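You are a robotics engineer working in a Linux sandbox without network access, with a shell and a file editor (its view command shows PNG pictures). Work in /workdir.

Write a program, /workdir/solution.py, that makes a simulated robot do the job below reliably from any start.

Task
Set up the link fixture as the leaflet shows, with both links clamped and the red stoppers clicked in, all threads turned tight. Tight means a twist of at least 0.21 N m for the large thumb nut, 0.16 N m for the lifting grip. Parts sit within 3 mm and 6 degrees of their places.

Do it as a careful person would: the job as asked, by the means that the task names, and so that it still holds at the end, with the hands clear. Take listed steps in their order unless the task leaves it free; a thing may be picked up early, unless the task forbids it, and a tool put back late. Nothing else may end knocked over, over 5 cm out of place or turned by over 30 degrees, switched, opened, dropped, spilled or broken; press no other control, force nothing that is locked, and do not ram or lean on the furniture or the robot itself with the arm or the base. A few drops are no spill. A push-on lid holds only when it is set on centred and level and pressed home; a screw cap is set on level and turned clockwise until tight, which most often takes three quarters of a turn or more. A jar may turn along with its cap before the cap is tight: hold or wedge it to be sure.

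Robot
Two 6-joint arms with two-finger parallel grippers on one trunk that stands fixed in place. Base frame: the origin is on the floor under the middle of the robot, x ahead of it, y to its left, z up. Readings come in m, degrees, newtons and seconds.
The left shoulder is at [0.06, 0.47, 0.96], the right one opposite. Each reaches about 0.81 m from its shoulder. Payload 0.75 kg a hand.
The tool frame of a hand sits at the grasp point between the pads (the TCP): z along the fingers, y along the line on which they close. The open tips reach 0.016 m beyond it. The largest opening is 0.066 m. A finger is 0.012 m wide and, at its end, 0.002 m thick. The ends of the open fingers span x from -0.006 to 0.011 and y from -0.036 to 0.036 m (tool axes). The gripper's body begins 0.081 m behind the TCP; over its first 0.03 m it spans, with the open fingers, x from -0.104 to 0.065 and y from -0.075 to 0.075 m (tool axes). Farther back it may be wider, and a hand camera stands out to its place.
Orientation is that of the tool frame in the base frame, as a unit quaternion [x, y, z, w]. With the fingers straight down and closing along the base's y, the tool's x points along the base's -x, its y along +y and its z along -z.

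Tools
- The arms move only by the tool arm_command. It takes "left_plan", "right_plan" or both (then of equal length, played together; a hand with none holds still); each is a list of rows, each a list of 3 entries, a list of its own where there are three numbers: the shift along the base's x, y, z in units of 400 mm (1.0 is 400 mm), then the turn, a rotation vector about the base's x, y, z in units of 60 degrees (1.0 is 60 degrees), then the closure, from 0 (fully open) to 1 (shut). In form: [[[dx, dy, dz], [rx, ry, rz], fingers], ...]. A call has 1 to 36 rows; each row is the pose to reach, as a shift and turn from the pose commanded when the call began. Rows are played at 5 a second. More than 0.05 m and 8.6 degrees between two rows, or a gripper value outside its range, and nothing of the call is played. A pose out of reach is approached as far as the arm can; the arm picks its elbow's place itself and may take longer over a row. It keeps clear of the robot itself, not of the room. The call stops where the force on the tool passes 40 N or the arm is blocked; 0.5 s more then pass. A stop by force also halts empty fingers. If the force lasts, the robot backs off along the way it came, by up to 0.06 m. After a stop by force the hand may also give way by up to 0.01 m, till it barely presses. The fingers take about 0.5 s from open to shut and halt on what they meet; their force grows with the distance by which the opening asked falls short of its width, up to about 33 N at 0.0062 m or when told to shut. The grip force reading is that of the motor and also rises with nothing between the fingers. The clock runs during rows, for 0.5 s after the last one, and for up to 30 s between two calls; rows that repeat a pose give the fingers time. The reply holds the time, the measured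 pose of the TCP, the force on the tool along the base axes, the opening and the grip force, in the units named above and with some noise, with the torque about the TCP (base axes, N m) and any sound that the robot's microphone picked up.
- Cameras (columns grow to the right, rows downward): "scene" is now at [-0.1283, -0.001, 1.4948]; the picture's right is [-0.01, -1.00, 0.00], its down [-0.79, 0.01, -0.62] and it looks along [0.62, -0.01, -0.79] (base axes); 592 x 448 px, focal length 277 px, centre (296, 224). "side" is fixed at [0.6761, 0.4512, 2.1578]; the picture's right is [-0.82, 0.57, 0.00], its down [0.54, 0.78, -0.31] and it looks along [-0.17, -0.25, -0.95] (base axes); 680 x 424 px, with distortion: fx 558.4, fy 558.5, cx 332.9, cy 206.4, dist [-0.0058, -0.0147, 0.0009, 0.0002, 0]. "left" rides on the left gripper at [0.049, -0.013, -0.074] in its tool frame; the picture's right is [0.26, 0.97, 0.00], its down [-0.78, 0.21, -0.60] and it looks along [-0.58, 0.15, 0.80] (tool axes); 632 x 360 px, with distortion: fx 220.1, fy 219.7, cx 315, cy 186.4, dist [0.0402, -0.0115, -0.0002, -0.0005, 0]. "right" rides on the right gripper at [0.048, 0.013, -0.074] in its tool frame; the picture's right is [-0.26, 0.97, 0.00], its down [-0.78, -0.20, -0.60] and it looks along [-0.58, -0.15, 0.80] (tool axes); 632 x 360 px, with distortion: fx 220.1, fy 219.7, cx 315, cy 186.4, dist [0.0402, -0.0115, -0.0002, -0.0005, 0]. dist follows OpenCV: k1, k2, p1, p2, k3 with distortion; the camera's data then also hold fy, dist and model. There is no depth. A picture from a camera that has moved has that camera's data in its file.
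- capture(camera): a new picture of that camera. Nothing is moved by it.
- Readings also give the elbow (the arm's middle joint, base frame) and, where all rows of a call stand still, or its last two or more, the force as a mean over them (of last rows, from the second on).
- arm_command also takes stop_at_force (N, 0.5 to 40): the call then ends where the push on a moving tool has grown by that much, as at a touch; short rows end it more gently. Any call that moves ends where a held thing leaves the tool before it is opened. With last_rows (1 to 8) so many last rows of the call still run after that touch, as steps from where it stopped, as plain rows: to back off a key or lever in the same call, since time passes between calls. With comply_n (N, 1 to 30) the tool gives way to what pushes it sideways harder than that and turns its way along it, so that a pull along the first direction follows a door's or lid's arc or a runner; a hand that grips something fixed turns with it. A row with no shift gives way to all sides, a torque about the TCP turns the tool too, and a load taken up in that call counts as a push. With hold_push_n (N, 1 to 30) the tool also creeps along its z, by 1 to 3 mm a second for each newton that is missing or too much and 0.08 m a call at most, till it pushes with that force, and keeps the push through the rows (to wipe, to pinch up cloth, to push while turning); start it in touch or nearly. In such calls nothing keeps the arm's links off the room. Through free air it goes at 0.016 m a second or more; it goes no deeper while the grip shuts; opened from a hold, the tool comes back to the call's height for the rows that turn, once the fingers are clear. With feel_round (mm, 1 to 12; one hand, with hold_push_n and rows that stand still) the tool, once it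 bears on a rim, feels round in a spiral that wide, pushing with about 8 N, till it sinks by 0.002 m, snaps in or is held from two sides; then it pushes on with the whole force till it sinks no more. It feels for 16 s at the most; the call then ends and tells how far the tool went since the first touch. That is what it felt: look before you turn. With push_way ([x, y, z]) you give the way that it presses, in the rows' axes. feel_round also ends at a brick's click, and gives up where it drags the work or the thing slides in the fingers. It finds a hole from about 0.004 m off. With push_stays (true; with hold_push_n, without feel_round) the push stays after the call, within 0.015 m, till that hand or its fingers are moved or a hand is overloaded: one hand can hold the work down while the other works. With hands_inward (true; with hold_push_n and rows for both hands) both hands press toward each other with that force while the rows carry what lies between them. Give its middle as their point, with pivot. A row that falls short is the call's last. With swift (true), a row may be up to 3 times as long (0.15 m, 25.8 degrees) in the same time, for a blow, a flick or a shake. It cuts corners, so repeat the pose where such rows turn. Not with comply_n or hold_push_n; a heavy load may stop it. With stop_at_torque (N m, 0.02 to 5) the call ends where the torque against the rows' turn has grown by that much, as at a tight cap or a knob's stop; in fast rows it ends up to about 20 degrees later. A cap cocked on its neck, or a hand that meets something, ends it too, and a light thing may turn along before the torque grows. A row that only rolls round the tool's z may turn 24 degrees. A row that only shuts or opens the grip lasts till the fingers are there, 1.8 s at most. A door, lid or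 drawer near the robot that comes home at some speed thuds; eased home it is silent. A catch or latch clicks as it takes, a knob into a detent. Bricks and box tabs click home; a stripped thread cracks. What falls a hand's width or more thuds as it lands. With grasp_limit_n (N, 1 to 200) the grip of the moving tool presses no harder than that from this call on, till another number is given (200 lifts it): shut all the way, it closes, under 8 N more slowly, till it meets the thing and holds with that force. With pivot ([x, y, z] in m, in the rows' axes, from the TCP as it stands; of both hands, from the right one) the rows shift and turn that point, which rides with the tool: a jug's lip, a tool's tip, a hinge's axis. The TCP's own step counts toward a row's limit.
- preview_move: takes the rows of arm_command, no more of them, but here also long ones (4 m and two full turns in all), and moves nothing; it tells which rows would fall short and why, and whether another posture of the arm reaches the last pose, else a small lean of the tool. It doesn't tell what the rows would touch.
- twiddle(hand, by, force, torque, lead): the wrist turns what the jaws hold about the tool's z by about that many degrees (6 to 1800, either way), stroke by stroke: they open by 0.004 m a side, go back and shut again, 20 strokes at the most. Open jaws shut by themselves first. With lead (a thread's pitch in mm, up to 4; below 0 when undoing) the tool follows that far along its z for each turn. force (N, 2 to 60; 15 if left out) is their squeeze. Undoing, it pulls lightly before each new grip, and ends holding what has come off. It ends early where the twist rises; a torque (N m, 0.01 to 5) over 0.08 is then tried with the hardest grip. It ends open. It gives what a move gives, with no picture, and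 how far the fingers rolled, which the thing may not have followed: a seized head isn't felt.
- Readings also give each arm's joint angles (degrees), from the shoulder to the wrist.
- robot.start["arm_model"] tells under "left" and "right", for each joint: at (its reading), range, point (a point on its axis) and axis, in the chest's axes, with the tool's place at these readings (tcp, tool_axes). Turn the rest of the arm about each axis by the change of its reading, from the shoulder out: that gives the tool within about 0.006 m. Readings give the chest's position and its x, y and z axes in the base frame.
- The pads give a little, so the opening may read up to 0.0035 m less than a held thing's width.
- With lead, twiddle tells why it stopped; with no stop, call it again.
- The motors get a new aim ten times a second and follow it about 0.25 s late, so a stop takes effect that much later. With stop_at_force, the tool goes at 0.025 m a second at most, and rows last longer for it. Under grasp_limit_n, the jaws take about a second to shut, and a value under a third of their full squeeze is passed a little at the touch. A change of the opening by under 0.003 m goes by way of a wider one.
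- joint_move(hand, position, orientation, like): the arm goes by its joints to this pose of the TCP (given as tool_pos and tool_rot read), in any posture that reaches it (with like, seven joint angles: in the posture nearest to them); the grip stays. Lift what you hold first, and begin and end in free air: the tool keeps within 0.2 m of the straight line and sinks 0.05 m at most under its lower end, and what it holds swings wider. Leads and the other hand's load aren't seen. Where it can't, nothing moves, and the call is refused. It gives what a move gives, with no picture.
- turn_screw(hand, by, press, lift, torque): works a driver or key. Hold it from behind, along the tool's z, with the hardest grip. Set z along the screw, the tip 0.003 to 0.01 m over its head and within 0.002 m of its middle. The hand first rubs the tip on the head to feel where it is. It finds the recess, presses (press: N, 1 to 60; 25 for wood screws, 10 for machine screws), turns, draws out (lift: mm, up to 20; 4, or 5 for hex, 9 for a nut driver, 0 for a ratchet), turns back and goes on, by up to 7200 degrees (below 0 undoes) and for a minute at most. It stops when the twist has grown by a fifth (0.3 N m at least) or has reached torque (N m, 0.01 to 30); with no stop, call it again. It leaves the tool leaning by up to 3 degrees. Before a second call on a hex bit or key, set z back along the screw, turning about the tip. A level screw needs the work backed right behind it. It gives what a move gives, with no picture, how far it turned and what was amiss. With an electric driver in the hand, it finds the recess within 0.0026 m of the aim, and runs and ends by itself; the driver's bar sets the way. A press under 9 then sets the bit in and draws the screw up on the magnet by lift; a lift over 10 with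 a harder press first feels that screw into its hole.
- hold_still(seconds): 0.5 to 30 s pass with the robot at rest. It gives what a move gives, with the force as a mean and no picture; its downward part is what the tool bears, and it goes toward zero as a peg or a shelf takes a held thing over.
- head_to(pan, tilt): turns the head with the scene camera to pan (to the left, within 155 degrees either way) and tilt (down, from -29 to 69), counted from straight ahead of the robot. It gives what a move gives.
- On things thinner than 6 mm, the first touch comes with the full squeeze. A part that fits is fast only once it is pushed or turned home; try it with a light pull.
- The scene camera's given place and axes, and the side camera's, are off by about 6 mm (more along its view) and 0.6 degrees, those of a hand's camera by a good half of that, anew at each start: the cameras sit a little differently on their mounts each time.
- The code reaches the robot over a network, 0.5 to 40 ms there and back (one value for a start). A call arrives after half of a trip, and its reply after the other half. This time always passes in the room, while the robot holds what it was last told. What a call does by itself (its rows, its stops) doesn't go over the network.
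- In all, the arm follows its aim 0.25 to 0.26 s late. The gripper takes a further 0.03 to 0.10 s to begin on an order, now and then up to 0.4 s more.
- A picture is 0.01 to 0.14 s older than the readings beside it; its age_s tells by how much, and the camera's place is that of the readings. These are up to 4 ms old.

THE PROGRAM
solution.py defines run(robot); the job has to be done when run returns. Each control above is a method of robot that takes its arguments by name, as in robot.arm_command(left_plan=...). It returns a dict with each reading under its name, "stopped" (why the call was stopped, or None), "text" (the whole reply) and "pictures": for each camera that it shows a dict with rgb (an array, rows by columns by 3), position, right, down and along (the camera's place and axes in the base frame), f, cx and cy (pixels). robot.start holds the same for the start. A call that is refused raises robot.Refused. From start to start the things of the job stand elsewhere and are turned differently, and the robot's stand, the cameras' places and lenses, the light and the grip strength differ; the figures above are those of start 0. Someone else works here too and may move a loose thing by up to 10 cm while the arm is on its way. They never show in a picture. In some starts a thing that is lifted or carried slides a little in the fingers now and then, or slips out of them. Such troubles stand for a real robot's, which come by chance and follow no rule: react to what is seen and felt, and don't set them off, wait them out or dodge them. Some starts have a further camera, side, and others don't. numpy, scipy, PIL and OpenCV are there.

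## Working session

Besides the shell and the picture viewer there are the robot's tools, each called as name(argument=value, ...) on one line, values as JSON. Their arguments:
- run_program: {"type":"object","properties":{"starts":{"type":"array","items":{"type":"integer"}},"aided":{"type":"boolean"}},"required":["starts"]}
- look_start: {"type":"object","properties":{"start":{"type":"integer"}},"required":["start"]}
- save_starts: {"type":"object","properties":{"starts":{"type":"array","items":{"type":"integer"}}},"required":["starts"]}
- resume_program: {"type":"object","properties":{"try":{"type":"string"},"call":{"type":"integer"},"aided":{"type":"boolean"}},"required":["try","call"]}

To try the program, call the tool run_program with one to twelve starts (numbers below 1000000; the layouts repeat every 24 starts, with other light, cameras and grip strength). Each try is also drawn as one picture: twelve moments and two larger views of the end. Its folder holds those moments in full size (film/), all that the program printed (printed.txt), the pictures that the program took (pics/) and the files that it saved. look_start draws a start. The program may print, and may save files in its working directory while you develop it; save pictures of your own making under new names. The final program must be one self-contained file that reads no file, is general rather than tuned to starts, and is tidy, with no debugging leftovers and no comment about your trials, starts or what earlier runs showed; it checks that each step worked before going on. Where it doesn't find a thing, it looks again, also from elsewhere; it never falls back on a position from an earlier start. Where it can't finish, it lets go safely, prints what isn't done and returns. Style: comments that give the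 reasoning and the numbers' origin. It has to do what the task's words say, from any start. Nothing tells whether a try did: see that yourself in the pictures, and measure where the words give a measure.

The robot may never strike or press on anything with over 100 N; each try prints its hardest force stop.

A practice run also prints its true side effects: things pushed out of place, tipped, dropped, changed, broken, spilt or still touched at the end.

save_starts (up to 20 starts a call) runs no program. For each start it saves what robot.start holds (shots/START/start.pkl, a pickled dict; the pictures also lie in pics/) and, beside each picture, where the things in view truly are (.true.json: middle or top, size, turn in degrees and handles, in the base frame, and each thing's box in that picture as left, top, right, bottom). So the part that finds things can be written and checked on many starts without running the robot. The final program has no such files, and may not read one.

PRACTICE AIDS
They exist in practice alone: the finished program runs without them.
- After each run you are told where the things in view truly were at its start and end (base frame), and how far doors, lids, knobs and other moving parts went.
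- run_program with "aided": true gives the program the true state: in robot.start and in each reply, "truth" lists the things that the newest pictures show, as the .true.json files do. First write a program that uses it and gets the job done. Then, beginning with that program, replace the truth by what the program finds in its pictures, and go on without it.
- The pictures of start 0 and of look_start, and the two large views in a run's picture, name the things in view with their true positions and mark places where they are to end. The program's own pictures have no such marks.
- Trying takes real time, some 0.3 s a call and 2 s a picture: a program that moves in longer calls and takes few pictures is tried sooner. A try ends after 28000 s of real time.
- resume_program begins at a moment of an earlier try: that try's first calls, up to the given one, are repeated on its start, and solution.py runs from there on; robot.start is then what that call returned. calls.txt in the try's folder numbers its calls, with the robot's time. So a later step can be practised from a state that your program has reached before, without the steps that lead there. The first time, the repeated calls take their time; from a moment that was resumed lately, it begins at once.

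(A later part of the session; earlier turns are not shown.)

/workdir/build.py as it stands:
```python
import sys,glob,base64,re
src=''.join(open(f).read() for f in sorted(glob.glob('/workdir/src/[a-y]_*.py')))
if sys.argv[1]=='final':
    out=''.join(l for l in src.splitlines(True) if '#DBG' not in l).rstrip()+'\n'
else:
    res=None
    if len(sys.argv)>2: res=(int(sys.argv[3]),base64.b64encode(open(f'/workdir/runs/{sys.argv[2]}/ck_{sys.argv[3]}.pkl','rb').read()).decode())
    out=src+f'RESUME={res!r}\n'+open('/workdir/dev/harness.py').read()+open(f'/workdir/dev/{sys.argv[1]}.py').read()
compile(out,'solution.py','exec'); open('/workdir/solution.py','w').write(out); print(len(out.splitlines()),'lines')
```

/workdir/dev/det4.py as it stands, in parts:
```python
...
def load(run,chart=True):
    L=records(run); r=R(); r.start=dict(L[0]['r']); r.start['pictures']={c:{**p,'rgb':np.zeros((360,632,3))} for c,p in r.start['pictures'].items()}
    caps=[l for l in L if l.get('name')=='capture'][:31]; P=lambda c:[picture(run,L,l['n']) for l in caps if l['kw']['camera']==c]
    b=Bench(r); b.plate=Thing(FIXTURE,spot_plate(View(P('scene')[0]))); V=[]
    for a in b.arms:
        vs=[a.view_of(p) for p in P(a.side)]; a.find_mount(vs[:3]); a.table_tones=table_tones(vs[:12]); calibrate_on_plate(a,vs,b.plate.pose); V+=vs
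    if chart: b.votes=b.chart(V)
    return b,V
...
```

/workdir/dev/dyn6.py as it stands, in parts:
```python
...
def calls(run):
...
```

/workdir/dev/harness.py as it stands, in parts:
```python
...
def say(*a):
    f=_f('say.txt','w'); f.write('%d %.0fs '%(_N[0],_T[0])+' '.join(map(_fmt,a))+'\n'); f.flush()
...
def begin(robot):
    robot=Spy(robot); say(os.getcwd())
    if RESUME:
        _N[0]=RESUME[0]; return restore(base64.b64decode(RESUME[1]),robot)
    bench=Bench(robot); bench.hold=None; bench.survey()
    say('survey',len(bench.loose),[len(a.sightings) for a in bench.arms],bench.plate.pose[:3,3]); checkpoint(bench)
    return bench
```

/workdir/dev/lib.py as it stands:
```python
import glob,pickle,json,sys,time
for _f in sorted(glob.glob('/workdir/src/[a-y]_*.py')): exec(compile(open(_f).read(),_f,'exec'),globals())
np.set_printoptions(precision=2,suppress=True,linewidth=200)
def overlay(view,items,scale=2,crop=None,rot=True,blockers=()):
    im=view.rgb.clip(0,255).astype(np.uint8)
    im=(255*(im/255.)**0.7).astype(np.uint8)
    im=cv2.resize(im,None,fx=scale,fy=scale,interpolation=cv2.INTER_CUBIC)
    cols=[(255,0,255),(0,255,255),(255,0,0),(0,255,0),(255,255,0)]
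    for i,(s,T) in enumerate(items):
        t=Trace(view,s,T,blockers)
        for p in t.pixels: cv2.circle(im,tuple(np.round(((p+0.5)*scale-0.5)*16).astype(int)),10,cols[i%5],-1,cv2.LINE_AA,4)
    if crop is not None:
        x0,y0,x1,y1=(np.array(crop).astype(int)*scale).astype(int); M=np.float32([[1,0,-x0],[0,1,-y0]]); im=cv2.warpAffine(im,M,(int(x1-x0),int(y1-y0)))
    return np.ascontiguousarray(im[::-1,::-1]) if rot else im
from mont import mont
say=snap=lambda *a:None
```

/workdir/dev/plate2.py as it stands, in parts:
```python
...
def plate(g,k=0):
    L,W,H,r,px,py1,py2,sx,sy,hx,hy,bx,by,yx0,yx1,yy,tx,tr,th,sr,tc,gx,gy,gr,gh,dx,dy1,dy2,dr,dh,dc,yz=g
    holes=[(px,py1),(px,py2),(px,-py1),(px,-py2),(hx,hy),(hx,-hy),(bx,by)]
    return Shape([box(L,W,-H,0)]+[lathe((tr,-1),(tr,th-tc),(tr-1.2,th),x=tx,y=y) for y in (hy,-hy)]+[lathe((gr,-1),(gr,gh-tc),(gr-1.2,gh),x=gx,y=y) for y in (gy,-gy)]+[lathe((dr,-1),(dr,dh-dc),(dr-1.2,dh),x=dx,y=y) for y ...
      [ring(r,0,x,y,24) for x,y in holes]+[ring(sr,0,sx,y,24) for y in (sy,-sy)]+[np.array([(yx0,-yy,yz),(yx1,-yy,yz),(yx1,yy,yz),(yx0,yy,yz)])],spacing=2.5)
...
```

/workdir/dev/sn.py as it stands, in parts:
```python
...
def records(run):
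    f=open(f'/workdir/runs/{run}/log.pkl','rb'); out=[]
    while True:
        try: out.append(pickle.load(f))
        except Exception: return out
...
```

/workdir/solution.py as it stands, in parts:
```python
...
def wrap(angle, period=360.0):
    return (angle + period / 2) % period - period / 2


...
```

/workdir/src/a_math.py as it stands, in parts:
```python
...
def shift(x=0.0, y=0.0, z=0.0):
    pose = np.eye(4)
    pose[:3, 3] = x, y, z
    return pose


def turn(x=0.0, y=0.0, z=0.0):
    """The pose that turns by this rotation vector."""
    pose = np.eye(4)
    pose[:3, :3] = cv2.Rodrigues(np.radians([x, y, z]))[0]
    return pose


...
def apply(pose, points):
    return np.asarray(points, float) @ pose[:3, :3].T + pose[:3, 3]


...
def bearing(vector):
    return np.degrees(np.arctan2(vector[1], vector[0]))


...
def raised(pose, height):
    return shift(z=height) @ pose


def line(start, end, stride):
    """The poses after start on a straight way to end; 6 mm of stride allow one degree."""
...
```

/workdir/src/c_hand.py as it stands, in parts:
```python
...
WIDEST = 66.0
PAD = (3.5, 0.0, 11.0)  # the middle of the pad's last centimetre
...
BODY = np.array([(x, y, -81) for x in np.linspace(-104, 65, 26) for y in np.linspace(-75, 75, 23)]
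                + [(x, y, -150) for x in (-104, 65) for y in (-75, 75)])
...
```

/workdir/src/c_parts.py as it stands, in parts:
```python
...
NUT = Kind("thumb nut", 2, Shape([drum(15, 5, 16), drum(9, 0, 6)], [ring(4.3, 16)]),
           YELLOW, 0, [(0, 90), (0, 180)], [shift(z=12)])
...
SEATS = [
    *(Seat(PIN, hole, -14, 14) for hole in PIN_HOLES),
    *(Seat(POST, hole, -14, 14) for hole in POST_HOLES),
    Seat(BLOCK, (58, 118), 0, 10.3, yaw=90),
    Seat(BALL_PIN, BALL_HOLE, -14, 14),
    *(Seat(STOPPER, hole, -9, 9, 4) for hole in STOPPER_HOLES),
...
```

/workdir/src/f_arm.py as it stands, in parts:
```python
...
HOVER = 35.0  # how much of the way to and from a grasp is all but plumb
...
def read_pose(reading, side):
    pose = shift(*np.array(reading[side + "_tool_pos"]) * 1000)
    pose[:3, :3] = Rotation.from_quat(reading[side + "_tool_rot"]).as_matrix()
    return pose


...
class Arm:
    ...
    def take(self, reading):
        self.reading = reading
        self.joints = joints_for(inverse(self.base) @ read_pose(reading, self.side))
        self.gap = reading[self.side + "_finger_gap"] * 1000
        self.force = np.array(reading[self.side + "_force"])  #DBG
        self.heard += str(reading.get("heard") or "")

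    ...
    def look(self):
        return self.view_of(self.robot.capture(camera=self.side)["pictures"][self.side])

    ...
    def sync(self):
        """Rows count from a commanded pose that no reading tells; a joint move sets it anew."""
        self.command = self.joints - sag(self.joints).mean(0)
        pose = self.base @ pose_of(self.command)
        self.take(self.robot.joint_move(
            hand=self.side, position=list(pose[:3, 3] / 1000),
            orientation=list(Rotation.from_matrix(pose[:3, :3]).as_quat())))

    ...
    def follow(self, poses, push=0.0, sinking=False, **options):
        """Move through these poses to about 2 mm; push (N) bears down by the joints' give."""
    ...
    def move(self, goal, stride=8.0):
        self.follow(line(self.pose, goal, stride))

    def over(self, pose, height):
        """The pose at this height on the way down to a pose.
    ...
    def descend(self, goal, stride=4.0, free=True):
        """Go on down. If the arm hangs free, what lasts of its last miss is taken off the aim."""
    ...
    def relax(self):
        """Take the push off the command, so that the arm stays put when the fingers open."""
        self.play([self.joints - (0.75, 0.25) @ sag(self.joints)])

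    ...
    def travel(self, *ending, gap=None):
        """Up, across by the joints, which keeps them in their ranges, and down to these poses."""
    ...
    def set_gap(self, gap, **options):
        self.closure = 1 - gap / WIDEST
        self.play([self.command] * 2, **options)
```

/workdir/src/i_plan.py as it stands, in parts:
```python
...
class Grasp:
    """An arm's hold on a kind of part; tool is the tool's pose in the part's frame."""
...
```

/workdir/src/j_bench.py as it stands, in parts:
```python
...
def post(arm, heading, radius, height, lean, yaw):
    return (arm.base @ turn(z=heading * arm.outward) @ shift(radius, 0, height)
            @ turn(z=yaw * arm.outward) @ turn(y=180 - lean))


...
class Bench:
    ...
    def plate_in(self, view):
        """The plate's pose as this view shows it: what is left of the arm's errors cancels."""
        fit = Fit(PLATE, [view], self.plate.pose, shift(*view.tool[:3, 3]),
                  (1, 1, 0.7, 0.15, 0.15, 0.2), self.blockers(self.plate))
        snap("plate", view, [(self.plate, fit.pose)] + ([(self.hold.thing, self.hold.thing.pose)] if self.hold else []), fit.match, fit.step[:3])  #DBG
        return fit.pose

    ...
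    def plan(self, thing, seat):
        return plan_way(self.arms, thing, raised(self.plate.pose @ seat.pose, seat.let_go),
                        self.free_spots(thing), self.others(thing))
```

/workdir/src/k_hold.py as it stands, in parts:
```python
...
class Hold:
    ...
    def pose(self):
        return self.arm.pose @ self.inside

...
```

View /workdir/pics/a.png

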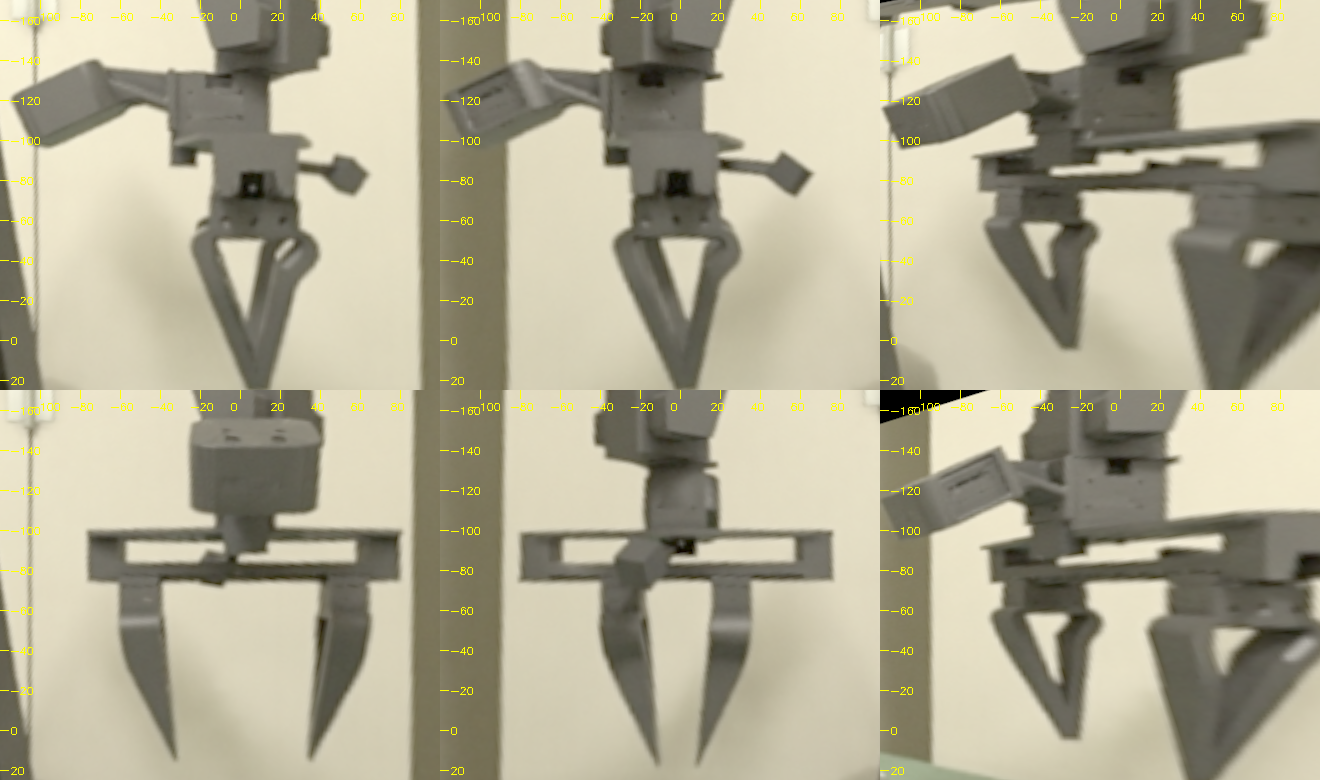

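```bash
cd /workdir/dev && export OMP_NUM_THREADS=1; sed -n '611,618p' ../runs/012_start20/calls.txt | cut -c1-100; cat > t1.py <<'E'
from sn import *
for s in (0,3,5,6,14,20):
    L=records('012_start%d'%s); g=[l['r'][h+'_grip_force'] for l in L if 'r' in l for h in('left','right') if h+'_grip_force' in l['r']]; print(s,np.percentile([x for x in g if x>10],[10,50,90]),end=' ')
print()
for l in L:
    if l.get('name')=='arm_command' and (623<=l['n']<=633 or 795<=l['n']<=805 or 897<=l['n']<=907):
        s='left' if 'left_plan' in l['kw'] else 'right'; r=l['r']; T=read_pose(r,s); F=np.array(r[s+'_force']); M=np.array(r[s+'_torque']); lever=(T[:3,3]-apply(T,PAD))/1000
        M2=M+np.cross(lever,F); print(l['n'],'Ftool',F@T[:3,:3],'Mz %.2f pad %.2f'%(M[2],M2[2]),'Mtool',M2@T[:3,:3])
E
python t1.py
```

```text
611 976.9 s arm_command
612 978.0 s arm_command
613 980.1 s arm_command
614 981.2 s arm_command
615 982.3 s arm_command
616 986.9 s arm_command
617 988.0 s arm_command
618 989.7 s arm_command
0 [32.4  32.95 33.4 ] 3 [32.6 33.  33.4] 5 [19.62 21.1  21.4 ] 6 [32.55 33.   33.3 ] 14 [32.54 32.9  33.4 ] 20 [21.5 21.9 22.3] 
623 Ftool [-0.99  0.16 -5.39] Mz -0.01 pad -0.01 Mtool [ 0.09  0.15 -0.04]
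624 Ftool [-2.7   0.55 -8.78] Mz 0.07 pad 0.07 Mtool [-0.1   0.19 -0.01]
625 Ftool [-1.96  0.37 -3.6 ] Mz 0.13 pad 0.13 Mtool [-0.09 -0.15 -0.1 ]
626 Ftool [-2.33  0.67 -5.02] Mz 0.20 pad 0.20 Mtool [-0.08 -0.09 -0.18]
627 Ftool [-6.16  0.9  -5.91] Mz 0.20 pad 0.20 Mtool [-0.07  0.25 -0.19]
628 Ftool [-4.8   0.13 -4.3 ] Mz 0.21 pad 0.21 Mtool [ 0.01  0.22 -0.25]
629 Ftool [-0.27 -0.12 -3.85] Mz 0.24 pad 0.24 Mtool [-0.09 -0.08 -0.23]
630 Ftool [-0.07  0.91 -1.7 ] Mz 0.28 pad 0.28 Mtool [-0.09 -0.07 -0.27]
631 Ftool [ 1.08 -0.42 -1.51] Mz 0.27 pad 0.27 Mtool [-0.16 -0.22 -0.22]
632 Ftool [ 1.76 -0.82 -1.6 ] Mz 0.27 pad 0.27 Mtool [-0.1  -0.15 -0.26]
633 Ftool [ 4.17 -2.14 -4.77] Mz 0.23 pad 0.23 Mtool [-0.19 -0.17 -0.16]
795 Ftool [-1.31 -0.42 -4.35] Mz 0.08 pad 0.08 Mtool [-0.15  0.12  0.  ]
796 Ftool [-3.22 -0.27 -8.55] Mz 0.01 pad 0.01 Mtool [-0.06  0.1   0.03]
797 Ftool [-3.12 -0.09 -8.25] Mz 0.03 pad 0.03 Mtool [-0.07  0.16  0.02]
798 Ftool [-5.72 -0.91 -6.57] Mz 0.16 pad 0.16 Mtool [-0.11  0.19 -0.12]
799 Ftool [-4.91 -0.74 -7.48] Mz 0.23 pad 0.23 Mtool [-0.04  0.18 -0.24]
800 Ftool [-4.63 -0.28 -3.37] Mz 0.19 pad 0.19 Mtool [-0.06  0.11 -0.18]
801 Ftool [-4.67 -0.5  -1.97] Mz 0.16 pad 0.16 Mtool [-0.07  0.04 -0.14]
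802 Ftool [-4.93  0.04  1.06] Mz 0.19 pad 0.19 Mtool [-0.12  0.13 -0.15]
803 Ftool [-4.55 -0.08  2.77] Mz 0.17 pad 0.17 Mtool [-0.04 -0.12 -0.18]
804 Ftool [-0.21 -1.54  0.06] Mz 0.19 pad 0.19 Mtool [-0.15 -0.17 -0.15]
805 Ftool [ 1.23 -1.25 -1.29] Mz 0.17 pad 0.17 Mtool [-0.14 -0.12 -0.12]
897 Ftool [ 3.25  2.82 -5.41] Mz -0.10 pad -0.10 Mtool [0.25 0.06 0.03]
898 Ftool [-0.77  0.88 -7.48] Mz 0.25 pad 0.25 Mtool [-0.1   0.17 -0.23]
899 Ftool [-1.89  0.49 -9.65] Mz 0.29 pad 0.29 Mtool [-0.11  0.22 -0.27]
900 Ftool [-3.56  0.98 -9.15] Mz 0.31 pad 0.31 Mtool [-0.12  0.24 -0.28]
901 Ftool [-2.85  0.77 -9.16] Mz 0.29 pad 0.29 Mtool [-0.07  0.27 -0.28]
902 Ftool [ 5.91  0.63 -2.23] Mz 0.42 pad 0.42 Mtool [-0.17 -0.17 -0.39]
903 Ftool [ 4.68  0.71 -0.83] Mz 0.48 pad 0.48 Mtool [-0.16 -0.16 -0.46]
904 Ftool [-1.36  0.45 -5.95] Mz 0.40 pad 0.40 Mtool [-0.15  0.19 -0.37]
905 Ftool [ 5.15 -0.89 -1.94] Mz 0.44 pad 0.44 Mtool [-0.21 -0.13 -0.4 ]
906 Ftool [ 3.09 -1.22 -1.77] Mz 0.44 pad 0.44 Mtool [-0.17 -0.03 -0.41]
907 Ftool [ 5.66 -1.06 -1.76] Mz 0.40 pad 0.40 Mtool [-0.22 -0.1  -0.35]
```

```bash
cd /workdir && export OMP_NUM_THREADS=1; cat > dev/exp14.py <<'E'
def run(robot):
    bench=begin(robot); L,R=bench.arms; arm=R
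    for a in bench.arms: a.take(bench.robot.start)
    seat=[s for s in SEATS if s.kind is NUT][0]
    nut=min([t for t in bench.loose if t.kind is NUT],key=lambda t:bench.plan(t,seat)[0])
    nut.pose,nut.seat=bench.plate.pose@seat.pose,seat; bench.working=arm; gap=44; arm.closure=1-gap/WIDEST
    arm.sync(); arm.move(raised(arm.pose,HOVER))
    view=arm.look(); home=(bench.plate_in(view)@seat.pose)[:3,3]
    def truth():
        T=arm.reading.get('truth'); T=T if isinstance(T,list) else T.get('things',T)
        return min([t for t in T if 'nut' in t['name']],key=lambda t:abs([v for k,v in t.items() if k.startswith(('middle','centre','center','pos'))][0][1]*1000-home[1]),default=None)
    arm.set_gap(gap); say(str(arm.reading.get('truth'))[:300]); say(truth())
    def trial(name,lean,z,yaws,rows=2,push=0):
        g=Grasp(arm,NUT,shift(z=z),lean); h=bearing(home-arm.base[:3,3]); tools=[shift(*home)@turn(z=h+y)@g.tool for y in yaws]
        arm.follow([raised(arm.pose,10),arm.over(tools[0],20),arm.over(tools[0],12),arm.over(tools[0],6)]); arm.descend(tools[0]); arm.look(); arm.set_gap(0)
        for y,t in zip(yaws,tools):
            if y!=yaws[0]: arm.follow(line(arm.pose,t,48)+[t]*(rows-2),push=push)
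            tr=truth(); say(name,y,bearing(arm.pose[:3,1]),[v for k,v in (tr or {}).items() if 'turn' in k or 'yaw' in k],'M',arm.reading['right_torque'][2],apply(arm.pose,PAD)-home,arm.force,arm.gap)
        arm.relax(); arm.set_gap(gap)
    try:
        trial('A',30,11,list(range(48,-49,-6)))
        trial('B',30,9,list(range(30,-31,-10)))
        trial('C',30,6,list(range(30,-31,-10)))
        trial('D',30,9,[30,-30])
        trial('E',20,4,list(range(20,-21,-10)))
    except Exception: say('CRASH',traceback.format_exc()[-600:])
E
python - <<'E'
import json,glob
d=json.load(open(glob.glob('/workdir/shots/0/pics/*right*.true.json')[0])); print(str(d)[:500])
E
python build.py exp14 012_start20 $(ls runs/012_start20 | grep ck_46 | sed 's/ck_//;s/.pkl//' | head -1)
```

```text
{'time_s': 0.0, 'things': [{'name': 'locating pin', 'centre': [0.348, 0.277, 0.758], 'size': [0.018, 0.018, 0.037], 'yaw': -37.0, 'tilt': 0, 'foot_top_z': [0.74, 0.777], 'box': [514, 55, 537, 70]}, {'name': 'locating pin', 'centre': [0.63, 0.438, 0.758], 'size': [0.018, 0.018, 0.037], 'yaw': -116.0, 'tilt': 0, 'foot_top_z': [0.74, 0.777]}, {'name': 'locating pin', 'centre': [0.441, 0.415, 0.758], 'size': [0.018, 0.018, 0.037], 'yaw': 56.0, 'tilt': 0, 'foot_top_z': [0.74, 0.777], 'box': [579, 96,
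1767 lines
```

resume_program(try="012_start20", call=613, aided=true)

```text
start 20: the program ran to its end; ended at 1052 s after 67 calls; force stops 0; side effects: none; picture: runs/014_start20/film.png
truly, at the start (base frame, m): locating pin middle [0.608, 0.479, 0.758], turned 95.0 degrees; locating pin middle [0.354, 0.324, 0.758], turned 25.0 degrees; locating pin middle [0.471, 0.26, 0.758], turned -105.0 degrees; locating pin middle [0.514, 0.214, 0.758], turned -63.0 degrees; heel post middle [0.7, 0.275, 0.75], turned 90.0 degrees; heel post middle [0.426, 0.203, 0.766], turned 19.0 degrees; datum ball pin middle [0.71, 0.135, 0.765], turned -128.0 degrees; setting block middle [0.397, -0.149, 0.752], turned 57.0 degrees; milled link middle [0.416, 0.04, 0.748], turned -64.0 degrees; fixture strap middle [0.631, -0.257, 0.746], turned 120.0 degrees; thick washer middle [0.526, -0.239, 0.758], turned -85.0 degrees; milled link middle [0.447, 0.368, 0.748], turned 64.0 degrees; fixture strap middle [0.396, -0.236, 0.746], turned 143.0 degrees; thick washer middle [0.53, -0.294, 0.758], turned -85.0 degrees; chip stopper middle [0.694, 0.358, 0.749], turned 152.0 degrees; chip stopper middle [0.336, 0.229, 0.749], turned 101.0 degrees
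truly, at the end (base frame, m): locating pin middle [0.506, -0.006, 0.767], turned 44.0 degrees; locating pin middle [0.507, 0.098, 0.767], turned 11.0 degrees; locating pin middle [0.507, 0.044, 0.767], turned -115.0 degrees; locating pin middle [0.506, -0.06, 0.767], turned -28.0 degrees; heel post middle [0.588, 0.071, 0.775], turned 48.0 degrees; heel post middle [0.587, -0.033, 0.775], turned -44.0 degrees; datum ball pin middle [0.71, 0.135, 0.765], turned -128.0 degrees; setting block middle [0.608, 0.137, 0.775], turned 89.0 degrees; milled link middle [0.506, -0.033, 0.783], turned -90.0 degrees; fixture strap middle [0.55, 0.071, 0.797], turned -90.0 degrees; thick washer middle [0.548, -0.033, 0.805], turned -96.0 degrees; milled link middle [0.507, 0.071, 0.783], turned -90.0 degrees; fixture strap middle [0.548, -0.032, 0.797], turned -91.0 degrees; thick washer middle [0.55, 0.071, 0.806], turned -113.0 degrees; chip stopper middle [0.699, 0.273, 0.749], turned -176.0 degrees; chip stopper middle [0.49, -0.107, 0.766], turned 44.0 degrees
```

```bash
cd /workdir; grep -v " miss " runs/014_start20/say.txt | cut -d' ' -f3- | cut -c1-300
```

```text
/workdir/runs/014_start20
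plate 0.90 [-1.0 -1.0 .22]
[{'name': 'locating pin', 'centre': [0.506, -0.006, 0.767], 'size': [0.018, 0.018, 0.037], 'yaw': 44.0, 'tilt': 0, 'foot_top_z': [0.749, 0.786]}, {'name': 'locating pin', 'centre': [0.507, 0.098, 0.767], 'size': [0.018, 0.018, 0.037], 'yaw': 11.0, 'tilt': 0, 'foot_top_z': [0.749, 0.786]}, {'name': '
None
A 48 179.32 [] M 0.08 [.55 -.13 10.3] [1.2 .50 5.8] 29.20
A 42 174.24 [] M 0.08 [.24 -.24 10.6] [5.7 4.7 -2.1] 28.90
A 36 167.99 [] M 0.07 [-.20 -.75 10.3] [4.2 2.2 -3.7] 28.90
A 30 161.63 [] M 0.06 [-.36 -.76 10.2] [3.7 2.5 -1.7] 28.90
A 24 155.73 [] M 0.05 [-.57 -1.0 10.1] [3.4 2.8 -1.3] 28.90
A 18 150.03 [] M 0.08 [-.66 -1.0 10.0] [2.8 2.9 -1.2] 28.90
A 12 143.55 [] M 0.08 [-.57 -1.1 9.9] [4.0 2.8 -3.6] 28.90
A 6 138.06 [] M 0.10 [-.78 -1.1 10.0] [6.0 4.5 -1.9] 29.00
A 0 131.54 [] M 0.09 [-1.0 -1.5 10.0] [1.7 1.7 -4.4] 28.40
A -6 125.81 [] M 0.06 [-1.3 -1.0 9.7] [-.50 -1.1 -2.9] 28.40
A -12 120.00 [] M 0.17 [-1.3 -1.0 9.6] [-6.1 -5.5 2.0] 28.40
A -18 114.02 [] M 0.20 [-1.0 -1.0 9.7] [-5.7 -6.6 2.1] 28.40
A -24 108.16 [] M 0.22 [-.92 -.72 9.8] [-6.3 -6.3 2.3] 28.40
A -30 102.59 [] M 0.34 [-.85 -.46 9.6] [-4.7 -5.3 1.7] 28.40
A -36 96.68 [] M 0.37 [-.80 -.38 9.7] [-3.9 -4.7 1.1] 28.40
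A -42 91.32 [] M 0.40 [-.88 -.28 10.1] [-4.5 -5.0 2.7] 28.40
A -48 84.62 [] M 0.31 [-1.1 -.05 10.1] [-4.7 -5.5 1.6] 29.10
B 30 161.42 [] M 0.01 [-.65 -1.8 6.8] [-.80 -1.7 4.5] 28.90
B 20 152.73 [] M 0.34 [-1.5 -2.4 7.0] [3.5 1.8 -1.2] 28.40
B 10 142.92 [] M 0.41 [-2.4 -3.2 6.7] [.70 -1.1 -.80] 28.70
B 0 133.11 [] M 0.50 [-4.3 -4.3 6.6] [-12.5 -10.3 2.4] 28.80
B -10 121.53 [] M -0.03 [-5.7 -3.7 6.3] [-13.6 -10.2 7.1] 28.40
B -20 112.39 [] M 0.32 [-4.1 -2.3 6.2] [-8.8 -9.1 3.6] 28.50
B -30 102.57 [] M 0.41 [-5.9 -1.9 6.4] [-16.7 -15.7 7.7] 28.70
C 30 161.50 [] M -0.08 [-.24 -.11 6.0] [-5.9 -3.5 2.3] 29.50
C 20 152.13 [] M 0.11 [.03 .42 6.3] [6.2 3.9 -1.6] 28.70
C 10 142.60 [] M 0.31 [.16 -.03 6.1] [6.0 4.0 -2.5] 28.70
C 0 132.27 [] M 0.22 [-.21 -.44 6.3] [6.0 5.3 -2.4] 29.00
C -10 121.84 [] M 0.10 [-.67 -.66 6.5] [-.20 -1.7 2.0] 29.00
C -20 112.49 [] M 0.33 [-1.2 -.80 6.1] [-5.7 -5.3 2.2] 28.50
C -30 102.26 [] M 0.26 [-.41 -.49 6.2] [-5.0 -3.8 3.1] 29.30
D 30 161.55 [] M -0.11 [-.10 .32 9.5] [-3.6 -2.4 2.3] 29.10
D -30 102.15 [] M 0.25 [-.12 -.55 9.0] [-5.4 -4.8 2.1] 29.10
E 20 151.38 [] M 0.00 [-.23 -1.3 .15] [1.4 -.10 9.8] 28.80
E 10 142.71 [] M 0.29 [-.41 -.73 .91] [4.9 5.1 -3.6] 28.00
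E 0 132.58 [] M 0.37 [-2.2 -2.3 .79] [.10 -.60 -2.8] 29.10
E -10 122.04 [] M -0.01 [-4.5 -2.4 .58] [-8.5 -6.8 5.0] 28.30
E -20 112.42 [] M 0.24 [-2.9 -1.3 .80] [-3.4 -4.2 -.10] 28.30
```

```bash
cd /workdir/dev && export OMP_NUM_THREADS=1; cat > t1.py <<'E'
from sn import *
L=records('014_start20')
for l in L[1:12]:
    if 'r' in l: print(l['n'],l['name'],list(l['r']['pictures']),len(l['r'].get('truth',[])),[t['name'][-4:] for t in l['r'].get('truth',[])][6:])
E
python t1.py
```

```text
464 joint_move [] 16 [' pin', 'lock', 'link', 'trap', 'sher', 'link', 'trap', 'sher', 'pper', 'pper']
465 arm_command [] 16 [' pin', 'lock', 'link', 'trap', 'sher', 'link', 'trap', 'sher', 'pper', 'pper']
466 capture ['right'] 16 [' pin', 'lock', 'link', 'trap', 'sher', 'link', 'trap', 'sher', 'pper', 'pper']
467 arm_command [] 16 [' pin', 'lock', 'link', 'trap', 'sher', 'link', 'trap', 'sher', 'pper', 'pper']
468 arm_command [] 16 [' pin', 'lock', 'link', 'trap', 'sher', 'link', 'trap', 'sher', 'pper', 'pper']
469 arm_command [] 16 [' pin', 'lock', 'link', 'trap', 'sher', 'link', 'trap', 'sher', 'pper', 'pper']
470 capture ['right'] 16 [' pin', 'lock', 'link', 'trap', 'sher', 'link', 'trap', 'sher', 'pper', 'pper']
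471 arm_command [] 16 [' pin', 'lock', 'link', 'trap', 'sher', 'link', 'trap', 'sher', 'pper', 'pper']
472 arm_command [] 16 [' pin', 'lock', 'link', 'trap', 'sher', 'link', 'trap', 'sher', 'pper', 'pper']
473 arm_command [] 16 [' pin', 'lock', 'link', 'trap', 'sher', 'link', 'trap', 'sher', 'pper', 'pper']
```

```bash
cd /workdir && export OMP_NUM_THREADS=1; python - <<'E'
p='dev/exp14.py'; s=open(p).read()
s=s.replace("    arm.sync(); arm.move","    bench.robot.head_to(pan=150,tilt=0); bench.robot.capture(camera='scene'); L.sync(); L.travel(post(L,30,320,30,0,0)); L.look()\n    arm.sync(); arm.move")
s=s.replace("say(str(arm.reading.get('truth'))[:300]); ","say([t['name'][-4:] for t in arm.reading['truth']]); ")
s=s.replace("trial('A',30,11,list(range(48,-49,-6)))","trial('A',30,12,[48,12]+list(range(6,-49,-6)))")
open(p,'w').write(s)
E
python build.py exp14 012_start20 462
```

```text
Traceback (most recent call last):
  File "/workdir/build.py", line 7, in <module>
    if len(sys.argv)>2: res=(int(sys.argv[3]),base64.b64encode(open(f'/workdir/runs/{sys.argv[2]}/ck_{sys.argv[3]}.pkl','rb').read()).decode())
                                                               ~~~~^^^^^^^^^^^^^^^^^^^^^^^^^^^^^^^^^^^^^^^^^^^^^^^^^^^^^^^^^^
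FileNotFoundError: [Errno 2] No such file or directory: '/workdir/runs/012_start20/ck_462.pkl'
```

resume_program(try="012_start20", call=613, aided=true)

```text
start 20: the program ran to its end; ended at 1053 s after 67 calls; force stops 0; side effects: none; picture: runs/015_start20/film.png
truly, at the start (base frame, m): locating pin middle [0.608, 0.479, 0.758], turned 95.0 degrees; locating pin middle [0.354, 0.324, 0.758], turned 25.0 degrees; locating pin middle [0.471, 0.26, 0.758], turned -105.0 degrees; locating pin middle [0.514, 0.214, 0.758], turned -63.0 degrees; heel post middle [0.7, 0.275, 0.75], turned 90.0 degrees; heel post middle [0.426, 0.203, 0.766], turned 19.0 degrees; datum ball pin middle [0.71, 0.135, 0.765], turned -128.0 degrees; setting block middle [0.397, -0.149, 0.752], turned 57.0 degrees; milled link middle [0.416, 0.04, 0.748], turned -64.0 degrees; fixture strap middle [0.631, -0.257, 0.746], turned 120.0 degrees; thick washer middle [0.526, -0.239, 0.758], turned -85.0 degrees; milled link middle [0.447, 0.368, 0.748], turned 64.0 degrees; fixture strap middle [0.396, -0.236, 0.746], turned 143.0 degrees; thick washer middle [0.53, -0.294, 0.758], turned -85.0 degrees; chip stopper middle [0.694, 0.358, 0.749], turned 152.0 degrees; chip stopper middle [0.336, 0.229, 0.749], turned 101.0 degrees
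truly, at the end (base frame, m): locating pin middle [0.506, -0.006, 0.767], turned 44.0 degrees; locating pin middle [0.507, 0.098, 0.767], turned 11.0 degrees; locating pin middle [0.507, 0.044, 0.767], turned -115.0 degrees; heel post middle [0.588, 0.071, 0.775], turned 48.0 degrees; heel post middle [0.587, -0.033, 0.775], turned -44.0 degrees; datum ball pin middle [0.71, 0.135, 0.765], turned -128.0 degrees; setting block middle [0.608, 0.137, 0.775], turned 89.0 degrees; milled link middle [0.506, -0.033, 0.783], turned -90.0 degrees; fixture strap middle [0.55, 0.071, 0.797], turned -90.0 degrees; thick washer middle [0.548, -0.033, 0.805], turned -96.0 degrees; milled link middle [0.507, 0.071, 0.783], turned -90.0 degrees; fixture strap middle [0.548, -0.032, 0.797], turned -91.0 degrees; thick washer middle [0.55, 0.071, 0.806], turned -113.0 degrees; chip stopper middle [0.699, 0.273, 0.749], turned -176.0 degrees; chip stopper middle [0.49, -0.107, 0.766], turned 44.0 degrees; large thumb nut middle [0.54, -0.381, 0.748], turned 95.0 degrees
```

```bash
cd /workdir; grep -v " miss " runs/015_start20/say.txt | cut -d' ' -f3- | cut -c1-200
```

```text
/workdir/runs/015_start20
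plate 0.89 [-.87 -.86 .16]
[{'name': 'locating pin', 'centre': [0.506, -0.006, 0.767], 'size': [0.018, 0.018, 0.037], 'yaw': 44.0, 'tilt': 0, 'foot_top_z': [0.749, 0.786]}, {'name': 'locating pin', 'centre': [0.507, 0.098, 0.76
{'name': 'large thumb nut', 'centre': [0.54, -0.381, 0.748], 'size': [0.03, 0.03, 0.016], 'yaw': 95.0, 'tilt': 0, 'foot_top_z': [0.74, 0.756]}
A 48 179.48 [66.0] M -0.06 [.20 -1.0 9.1] [-4.5 -3.1 -.20] 28.90
A 42 173.74 [61.0] M 0.09 [-.02 -1.2 9.2] [6.2 5.5 -2.0] 29.00
A 36 167.76 [55.0] M 0.09 [-.17 -1.3 8.9] [4.7 3.4 -2.4] 29.00
A 30 161.89 [49.0] M 0.09 [-.35 -1.5 8.7] [4.7 2.6 -2.9] 29.00
A 24 155.96 [44.0] M 0.04 [-.88 -1.7 8.6] [3.6 3.1 -2.7] 29.00
A 18 149.56 [37.0] M 0.11 [-1.1 -1.7 8.5] [5.3 3.3 -2.6] 29.00
A 12 143.91 [33.0] M 0.10 [-1.2 -1.6 8.6] [3.1 3.1 -3.3] 28.90
A 6 137.91 [30.0] M 0.14 [-.77 -.83 8.4] [3.9 3.8 -2.5] 28.50
A 0 131.46 [24.0] M 0.07 [-1.0 -.94 8.7] [2.3 1.3 -4.6] 28.60
A -6 125.98 [19.0] M 0.12 [-1.0 -1.3 8.8] [2.2 .80 -9.8] 28.60
A -12 119.96 [14.0] M 0.16 [-1.1 -1.3 8.4] [-3.1 -2.7 1.8] 28.60
A -18 114.23 [8.0] M 0.24 [-1.4 -1.0 8.2] [-3.5 -3.5 .20] 28.60
A -24 108.33 [3.0] M 0.29 [-1.4 -.87 8.3] [-4.7 -5.3 1.7] 28.60
A -30 102.74 [-2.0] M 0.32 [-1.2 -.84 8.5] [-4.6 -4.7 1.7] 28.60
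A -36 96.71 [-7.0] M 0.41 [-1.3 -.77 8.6] [-5.1 -6.7 2.0] 28.60
A -42 91.00 [-11.0] M 0.45 [-1.5 -.24 8.8] [-3.8 -5.6 2.0] 28.70
A -48 84.68 [-13.0] M 0.34 [-2.1 -.15 8.8] [-4.9 -5.1 2.2] 28.90
B 30 161.43 [95.0] M -0.05 [-.45 -.94 9.1] [-3.6 -3.7 2.8] 29.10
B 20 152.44 [95.0] M 0.26 [-.73 -1.3 8.9] [5.0 3.4 -1.6] 28.60
B 10 142.35 [95.0] M 0.31 [-.18 -.24 9.0] [6.4 5.1 -2.7] 28.90
B 0 132.27 [95.0] M 0.20 [-.02 -.49 8.9] [4.2 3.9 -3.3] 29.00
B -10 122.18 [95.0] M 0.21 [-.81 -1.0 8.9] [-1.1 -.40 2.6] 28.40
B -20 112.33 [95.0] M 0.28 [-1.4 -1.2 9.0] [-4.7 -5.3 2.5] 29.20
B -30 101.95 [95.0] M 0.18 [-.82 -.55 8.8] [-5.0 -5.4 2.6] 29.10
C 30 161.63 [95.0] M -0.09 [-.44 -.65 5.1] [-6.5 -5.1 2.3] 29.10
C 20 152.31 [95.0] M 0.21 [.06 -.23 5.2] [6.7 5.0 -1.6] 28.50
C 10 142.64 [95.0] M 0.28 [.05 -.20 5.4] [4.8 5.4 -2.6] 28.80
C 0 132.07 [95.0] M 0.13 [-.02 -.52 5.4] [3.6 2.8 -2.4] 28.90
C -10 122.01 [95.0] M 0.19 [-1.2 -1.3 5.3] [-3.0 -3.4 1.6] 28.50
C -20 112.56 [95.0] M 0.27 [-1.0 -.84 5.4] [-3.5 -4.3 1.6] 28.50
C -30 102.32 [95.0] M 0.21 [-1.2 -.75 5.1] [-5.0 -5.3 1.8] 29.30
D 30 161.58 [95.0] M 0.11 [-.24 -.42 6.8] [-2.2 -1.5 2.5] 29.00
D -30 102.30 [95.0] M 0.22 [-1.2 -1.0 6.8] [-5.5 -5.9 .70] 29.10
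E 20 151.70 [95.0] M -0.03 [-1.0 -1.5 .75] [-6.7 -5.3 .30] 28.20
E 10 142.50 [95.0] M 0.34 [-1.1 -1.6 1.0] [5.0 3.3 -1.9] 28.60
E 0 131.88 [95.0] M 0.07 [-2.2 -2.0 .84] [1.8 3.5 -1.6] 28.90
E -10 122.06 [95.0] M 0.05 [-2.8 -2.0 .88] [-4.8 -5.3 1.1] 28.40
E -20 112.86 [95.0] M 0.35 [-2.1 -1.2 1.3] [-4.6 -5.0 2.0] 28.40
```

```bash
cd /workdir && export OMP_NUM_THREADS=1; stat -c '%n %w %y' runs/015_start20/{solution.py,say.txt} | cut -c1-100; stat -c '%n %y' runs/012_start20/ck_*.pkl runs/012_start20/solution.py | sort -k3 | awk '{print substr($1,18),substr($3,1,8)}' | paste -s; grep "==" runs/012_start20/say.txt | cut -d' ' -f1,2 | paste -s; python - <<'E'
p='dev/exp14.py'; s=open(p).read()
s=s[:s.index("    def trial")]+'''    def trial(name,lean,z,yaws,limit,sign=1):
        g=Grasp(arm,NUT,shift(z=z),lean); h=bearing(home-arm.base[:3,3]); tools=[shift(*home)@turn(z=h+y)@g.tool for y in yaws]
        arm.follow([raised(arm.pose,10),arm.over(tools[0],12),arm.over(tools[0],6),arm.over(tools[0],2),tools[0]]); arm.set_gap(0); y0=truth()['yaw']; m0=arm.reading['right_torque'][2]; p0=apply(arm.pose,PAD)-home; b0=bearing(arm.pose[:3,1]); st=0
        try: arm.follow(tools[1:],stop_at_torque=limit)
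        except Trouble: st=1
        say(name,'stop',st,'hand',wrap(bearing(arm.pose[:3,1])-b0),'nut',y0,truth()['yaw'],'M',m0,arm.reading['right_torque'][2],p0,apply(arm.pose,PAD)-home)
        if not st: arm.relax()
        arm.set_gap(gap)
        if st: arm.move(raised(arm.pose,20)); arm.sync()
    arm.look()
    try:
        for k in range(3):
            for i in range(3): trial('A',30,11,list(range(48,-49,-8)),0.23)
            if k<2: trial('undo',30,11,list(range(-48,49,8)),5); trial('undo',30,11,list(range(-32,1+24*k,8)),5)
    except Exception: say('CRASH',traceback.format_exc()[-600:])
'''
open(p,'w').write(s)
E
python build.py exp14 012_start20 463
```

```text
runs/015_start20/solution.py 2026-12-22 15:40:30.614603562 +0000 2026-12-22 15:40:30.618603562 +0000
runs/015_start20/say.txt 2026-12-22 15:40:33.433896515 +0000 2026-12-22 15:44:09.030612775 +0000
solution.py 13:33:44	ck_69.pkl 13:36:39	ck_87.pkl 13:37:41	ck_104.pkl 13:38:25	ck_121.pkl 13:39:11	ck_138.pkl 13:39:57	ck_154.pkl 13:40:30	ck_181.pkl 13:41:41	ck_198.pkl 13:42:22	ck_215.pkl 13:43:05	ck_226.pkl 13:43:33	ck_242.pkl 13:44:06	ck_260.pkl 13:44:51	ck_272.pkl 13:45:17	ck_288.pkl 13:45:51	ck_312.pkl 13:46:51	ck_329.pkl 13:47:33	ck_348.pkl 13:48:31	ck_370.pkl 13:49:42	ck_387.pkl 13:50:22	ck_405.pkl 13:51:17	ck_432.pkl 13:52:36	ck_463.pkl 13:54:23	ck_636.pkl 14:09:15	ck_652.pkl 14:09:46	ck_808.pkl 14:23:15	ck_910.pkl 14:30:15	ck_926.pkl 14:30:44	ck_1044.pkl 14:38:49
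69 100s	87 146s	104 170s	121 195s	138 221s	154 242s	181 284s	198 314s	215 341s	226 364s	242 386s	260 414s	272 436s	288 460s	312 496s	329 519s	348 551s	370 588s	387 615s	405 645s	432 684s	463 727s	636 1010s	652 1034s	808 1300s	910 1477s	926 1499s
1769 lines
```

resume_program(try="012_start20", call=613, aided=true)

```text
start 20: the program crashed; ended at 989 s after 4 calls; force stops 1, the hardest at 40 N; side effects: none; picture: runs/016_start20/film.png
truly, at the start (base frame, m): locating pin middle [0.608, 0.479, 0.758], turned 95.0 degrees; locating pin middle [0.354, 0.324, 0.758], turned 25.0 degrees; locating pin middle [0.471, 0.26, 0.758], turned -105.0 degrees; locating pin middle [0.514, 0.214, 0.758], turned -63.0 degrees; heel post middle [0.7, 0.275, 0.75], turned 90.0 degrees; heel post middle [0.426, 0.203, 0.766], turned 19.0 degrees; datum ball pin middle [0.71, 0.135, 0.765], turned -128.0 degrees; setting block middle [0.397, -0.149, 0.752], turned 57.0 degrees; milled link middle [0.416, 0.04, 0.748], turned -64.0 degrees; fixture strap middle [0.631, -0.257, 0.746], turned 120.0 degrees; thick washer middle [0.526, -0.239, 0.758], turned -85.0 degrees; milled link middle [0.447, 0.368, 0.748], turned 64.0 degrees; fixture strap middle [0.396, -0.236, 0.746], turned 143.0 degrees; thick washer middle [0.53, -0.294, 0.758], turned -85.0 degrees; chip stopper middle [0.694, 0.358, 0.749], turned 152.0 degrees; chip stopper middle [0.336, 0.229, 0.749], turned 101.0 degrees
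truly, at the end (base frame, m): locating pin middle [0.507, 0.098, 0.767], turned 11.0 degrees; heel post middle [0.588, 0.071, 0.775], turned 48.0 degrees; heel post middle [0.587, -0.033, 0.775], turned -44.0 degrees; datum ball pin middle [0.71, 0.135, 0.765], turned -128.0 degrees; setting block middle [0.608, 0.137, 0.775], turned 89.0 degrees; milled link middle [0.506, -0.033, 0.783], turned -90.0 degrees; fixture strap middle [0.55, 0.071, 0.797], turned -90.0 degrees; thick washer middle [0.549, -0.033, 0.806], turned -96.0 degrees; milled link middle [0.507, 0.071, 0.783], turned -90.0 degrees; fixture strap middle [0.548, -0.032, 0.797], turned -91.0 degrees; thick washer middle [0.55, 0.071, 0.806], turned -113.0 degrees; chip stopper middle [0.699, 0.273, 0.749], turned -176.0 degrees; chip stopper middle [0.491, -0.107, 0.766], turned 44.0 degrees; large thumb nut middle [0.54, -0.381, 0.748], turned 95.0 degrees; lifting grip middle [0.371, -0.04, 0.765], turned -47.0 degrees; large thumb nut middle [0.549, -0.033, 0.816], turned 66.0 degrees
Traceback (most recent call last):
  File "solution.py", line 1748, in run
    bench.robot.head_to(pan=150,tilt=0); bench.robot.capture(camera='scene'); L.sync(); L.travel(post(L,30,320,30,0,0)); L.look()
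                                                                                        ~~~~~~~~^^^^^^^^^^^^^^^^^^^^^^^
  File "solution.py", line 842, in travel
    self.follow([pose for pose, after in zip(way, way[1:]) if not np.allclose(pose, after)]
    ~~~~~~~~~~~^^^^^^^^^^^^^^^^^^^^^^^^^^^^^^^^^^^^^^^^^^^^^^^^^^^^^^^^^^^^^^^^^^^^^^^^^^^^
  File "solution.py", line 783, in follow
    self.play(commands + commands[-1:], **options)
    ~~~~~~~~~^^^^^^^^^^^^^^^^^^^^^^^^^^^^^^^^^^^^^
  File "solution.py", line 766, in play
    raise Trouble(reply["stopped"])
<run_path>.Trouble: stopped in row 22 (left hand): the force on the tool passed its limit at 40 N (the readings are from after the stop); the commanded pose is now the measured one
```

```bash
cd /workdir; grep -v " miss \| TEXT " runs/016_start20/say.txt | cut -d' ' -f2- | cut -c1-200
```

```text
0s /workdir/runs/016_start20
```

```bash
cd /workdir && export OMP_NUM_THREADS=1; sed -i 's/ L.sync(); L.travel(post(L,30,320,30,0,0)); L.look()//' dev/exp14.py; python build.py exp14 012_start20 463; cd dev; cat > t1.py <<'E'
from dyn6 import *
L=records('016_start20'); r=L[-1]['r']; T=read_pose(r,'left'); print(T[:3,3],r['left_force'],r['left_joint angles'],apply(T,BODY).max(0)); print(calls('016_start20')[-1]['c'][::4])
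class U(pickle.Unpickler):
    def persistent_load(s,k): return None
    def find_class(s,m,n): return globals()[n] if m=='soldev' else super().find_class(m,n)
for s in (0,3,5,6,14,20):
    b=U(open(f'/workdir/runs/012_start{s}/ck_69.pkl','rb')).load(); print(s,b.table_edge[:,0].min(0),b.table_edge[:,0].max(0),[f.shape.corners.min(0)[:2] for f in b.arms[0].fences],b.arms[0].fences[0].shape.corners.max(0)[:2])
E
python t1.py
```

```text
1769 lines
[326.2 623.2 985.8] [3.1, 0.6, 2.1] [-28.6, -6.7, 0.0, 112.1, -2.1, 76.5, 0.7] [ 460.13  737.85 1140.36]
[[  0.72  -6.2  107.71   2.57  76.76   1.98]
 [  8.03 -14.52 114.14   2.6   78.1    1.73]
 [ 19.41 -36.98 131.98   2.64  83.63   1.77]
 [ 30.28 -46.52 139.78   2.68  86.64   1.24]
 [ 29.76 -22.21 125.98   2.69  76.99   0.76]
 [ 29.6   -7.09 111.71   2.69  75.95   0.6 ]]
0 [ 316. -602.] [877. 619.] [array([ 763., -215.]), array([  0., 639.])] [915. 205.]
3 [ 313. -533.] [877. 691.] [array([ 715., -200.]), array([  0., 711.])] [915. 232.]
5 [ 316. -599.] [877. 622.] [array([ 688., -224.]), array([  0., 642.])] [915. 205.]
6 [ 325. -587.] [877. 634.] [array([ 748., -101.]), array([  0., 654.])] [915. 322.]
14 [ 328. -587.] [877. 634.] [array([ 739., -221.]), array([  0., 654.])] [915. 202.]
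20 [ 307. -602.] [877. 619.] [array([ 772., -182.]), array([  0., 639.])] [915. 238.]
```

resume_program(try="012_start20", call=613, aided=true)

```text
start 20: the program ran to its end; ended at 1107 s after 77 calls; force stops 0; side effects: none; picture: runs/017_start20/film.png
truly, at the start (base frame, m): locating pin middle [0.608, 0.479, 0.758], turned 95.0 degrees; locating pin middle [0.354, 0.324, 0.758], turned 25.0 degrees; locating pin middle [0.471, 0.26, 0.758], turned -105.0 degrees; locating pin middle [0.514, 0.214, 0.758], turned -63.0 degrees; heel post middle [0.7, 0.275, 0.75], turned 90.0 degrees; heel post middle [0.426, 0.203, 0.766], turned 19.0 degrees; datum ball pin middle [0.71, 0.135, 0.765], turned -128.0 degrees; setting block middle [0.397, -0.149, 0.752], turned 57.0 degrees; milled link middle [0.416, 0.04, 0.748], turned -64.0 degrees; fixture strap middle [0.631, -0.257, 0.746], turned 120.0 degrees; thick washer middle [0.526, -0.239, 0.758], turned -85.0 degrees; milled link middle [0.447, 0.368, 0.748], turned 64.0 degrees; fixture strap middle [0.396, -0.236, 0.746], turned 143.0 degrees; thick washer middle [0.53, -0.294, 0.758], turned -85.0 degrees; chip stopper middle [0.694, 0.358, 0.749], turned 152.0 degrees; chip stopper middle [0.336, 0.229, 0.749], turned 101.0 degrees
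truly, at the end (base frame, m): locating pin middle [0.505, -0.006, 0.767], turned 43.0 degrees; locating pin middle [0.507, 0.098, 0.767], turned 11.0 degrees; locating pin middle [0.506, 0.044, 0.767], turned -115.0 degrees; heel post middle [0.587, 0.07, 0.775], turned 48.0 degrees; heel post middle [0.586, -0.034, 0.775], turned -45.0 degrees; datum ball pin middle [0.71, 0.135, 0.765], turned -128.0 degrees; setting block middle [0.608, 0.135, 0.775], turned 88.0 degrees; milled link middle [0.505, -0.034, 0.783], turned -91.0 degrees; fixture strap middle [0.549, 0.07, 0.797], turned -90.0 degrees; thick washer middle [0.547, -0.034, 0.805], turned -97.0 degrees; milled link middle [0.507, 0.07, 0.783], turned -91.0 degrees; fixture strap middle [0.546, -0.033, 0.797], turned -91.0 degrees; thick washer middle [0.549, 0.07, 0.806], turned -113.0 degrees; chip stopper middle [0.699, 0.273, 0.749], turned -176.0 degrees; chip stopper middle [0.488, -0.108, 0.766], turned 43.0 degrees; large thumb nut middle [0.54, -0.381, 0.748], turned 95.0 degrees
```

```bash
cd /workdir; grep -v " miss \| TEXT " runs/017_start20/say.txt | cut -d' ' -f2- | cut -c1-200
```

```text
0s /workdir/runs/017_start20
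986s plate 0.88 [-.75 -.65 .37]
986s [' pin', ' pin', ' pin', 'post', 'post', ' pin', 'lock', 'link', 'trap', 'sher', 'link', 'trap', 'sher', 'pper', 'pper', ' nut']
986s {'name': 'large thumb nut', 'centre': [0.54, -0.381, 0.748], 'size': [0.03, 0.03, 0.016], 'yaw': 95.0, 'tilt': 0, 'foot_top_z': [0.74, 0.756]}
993s A stop 1 hand -86.50 nut 95.00 95.00 M 0.03 -0.21 [.57 .08 11.6] [.29 -.58 11.2]
1003s A stop 1 hand -26.69 nut 95.00 95.00 M -0.04 -0.07 [-.05 .06 10.5] [-1.6 -1.4 10.6]
1011s A stop 1 hand -28.37 nut 95.00 95.00 M 0.04 -0.01 [-.38 -1.3 7.2] [-1.7 -2.1 7.5]
1022s undo stop 0 hand 95.22 nut 95.00 95.00 M 0.19 -0.11 [-1.2 -.62 7.7] [-.55 -.69 8.0]
1030s undo stop 0 hand 32.00 nut 95.00 95.00 M 0.02 -0.05 [.18 -1.0 10.1] [-.05 -.34 10.1]
1038s A stop 0 hand -95.29 nut 95.00 95.00 M -0.10 0.23 [-.80 -1.7 7.4] [-2.4 -.73 7.0]
1050s A stop 0 hand -94.95 nut 95.00 95.00 M -0.01 0.29 [-.53 -.33 6.5] [-1.9 -1.2 7.2]
1060s A stop 0 hand -95.37 nut 95.00 95.00 M 0.23 0.23 [-.63 -.12 9.3] [.71 -1.3 9.8]
1068s undo stop 0 hand 95.69 nut 95.00 95.00 M 0.12 -0.09 [-.43 -1.3 9.2] [-1.2 2.3 9.6]
1077s undo stop 0 hand 56.02 nut 95.00 95.00 M 0.05 -0.08 [-.34 -1.2 8.8] [-1.1 .22 8.8]
1085s A stop 0 hand -95.70 nut 95.00 95.00 M 0.00 0.07 [-1.0 -.23 9.1] [-1.3 -1.3 8.5]
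1095s A stop 1 hand -45.60 nut 95.00 95.00 M 0.03 -0.25 [-.73 -1.7 7.0] [-1.8 -1.7 6.3]
1104s A stop 1 hand -18.65 nut 95.00 95.00 M -0.12 -0.26 [-1.3 -.70 8.7] [-1.2 .45 8.5]
```

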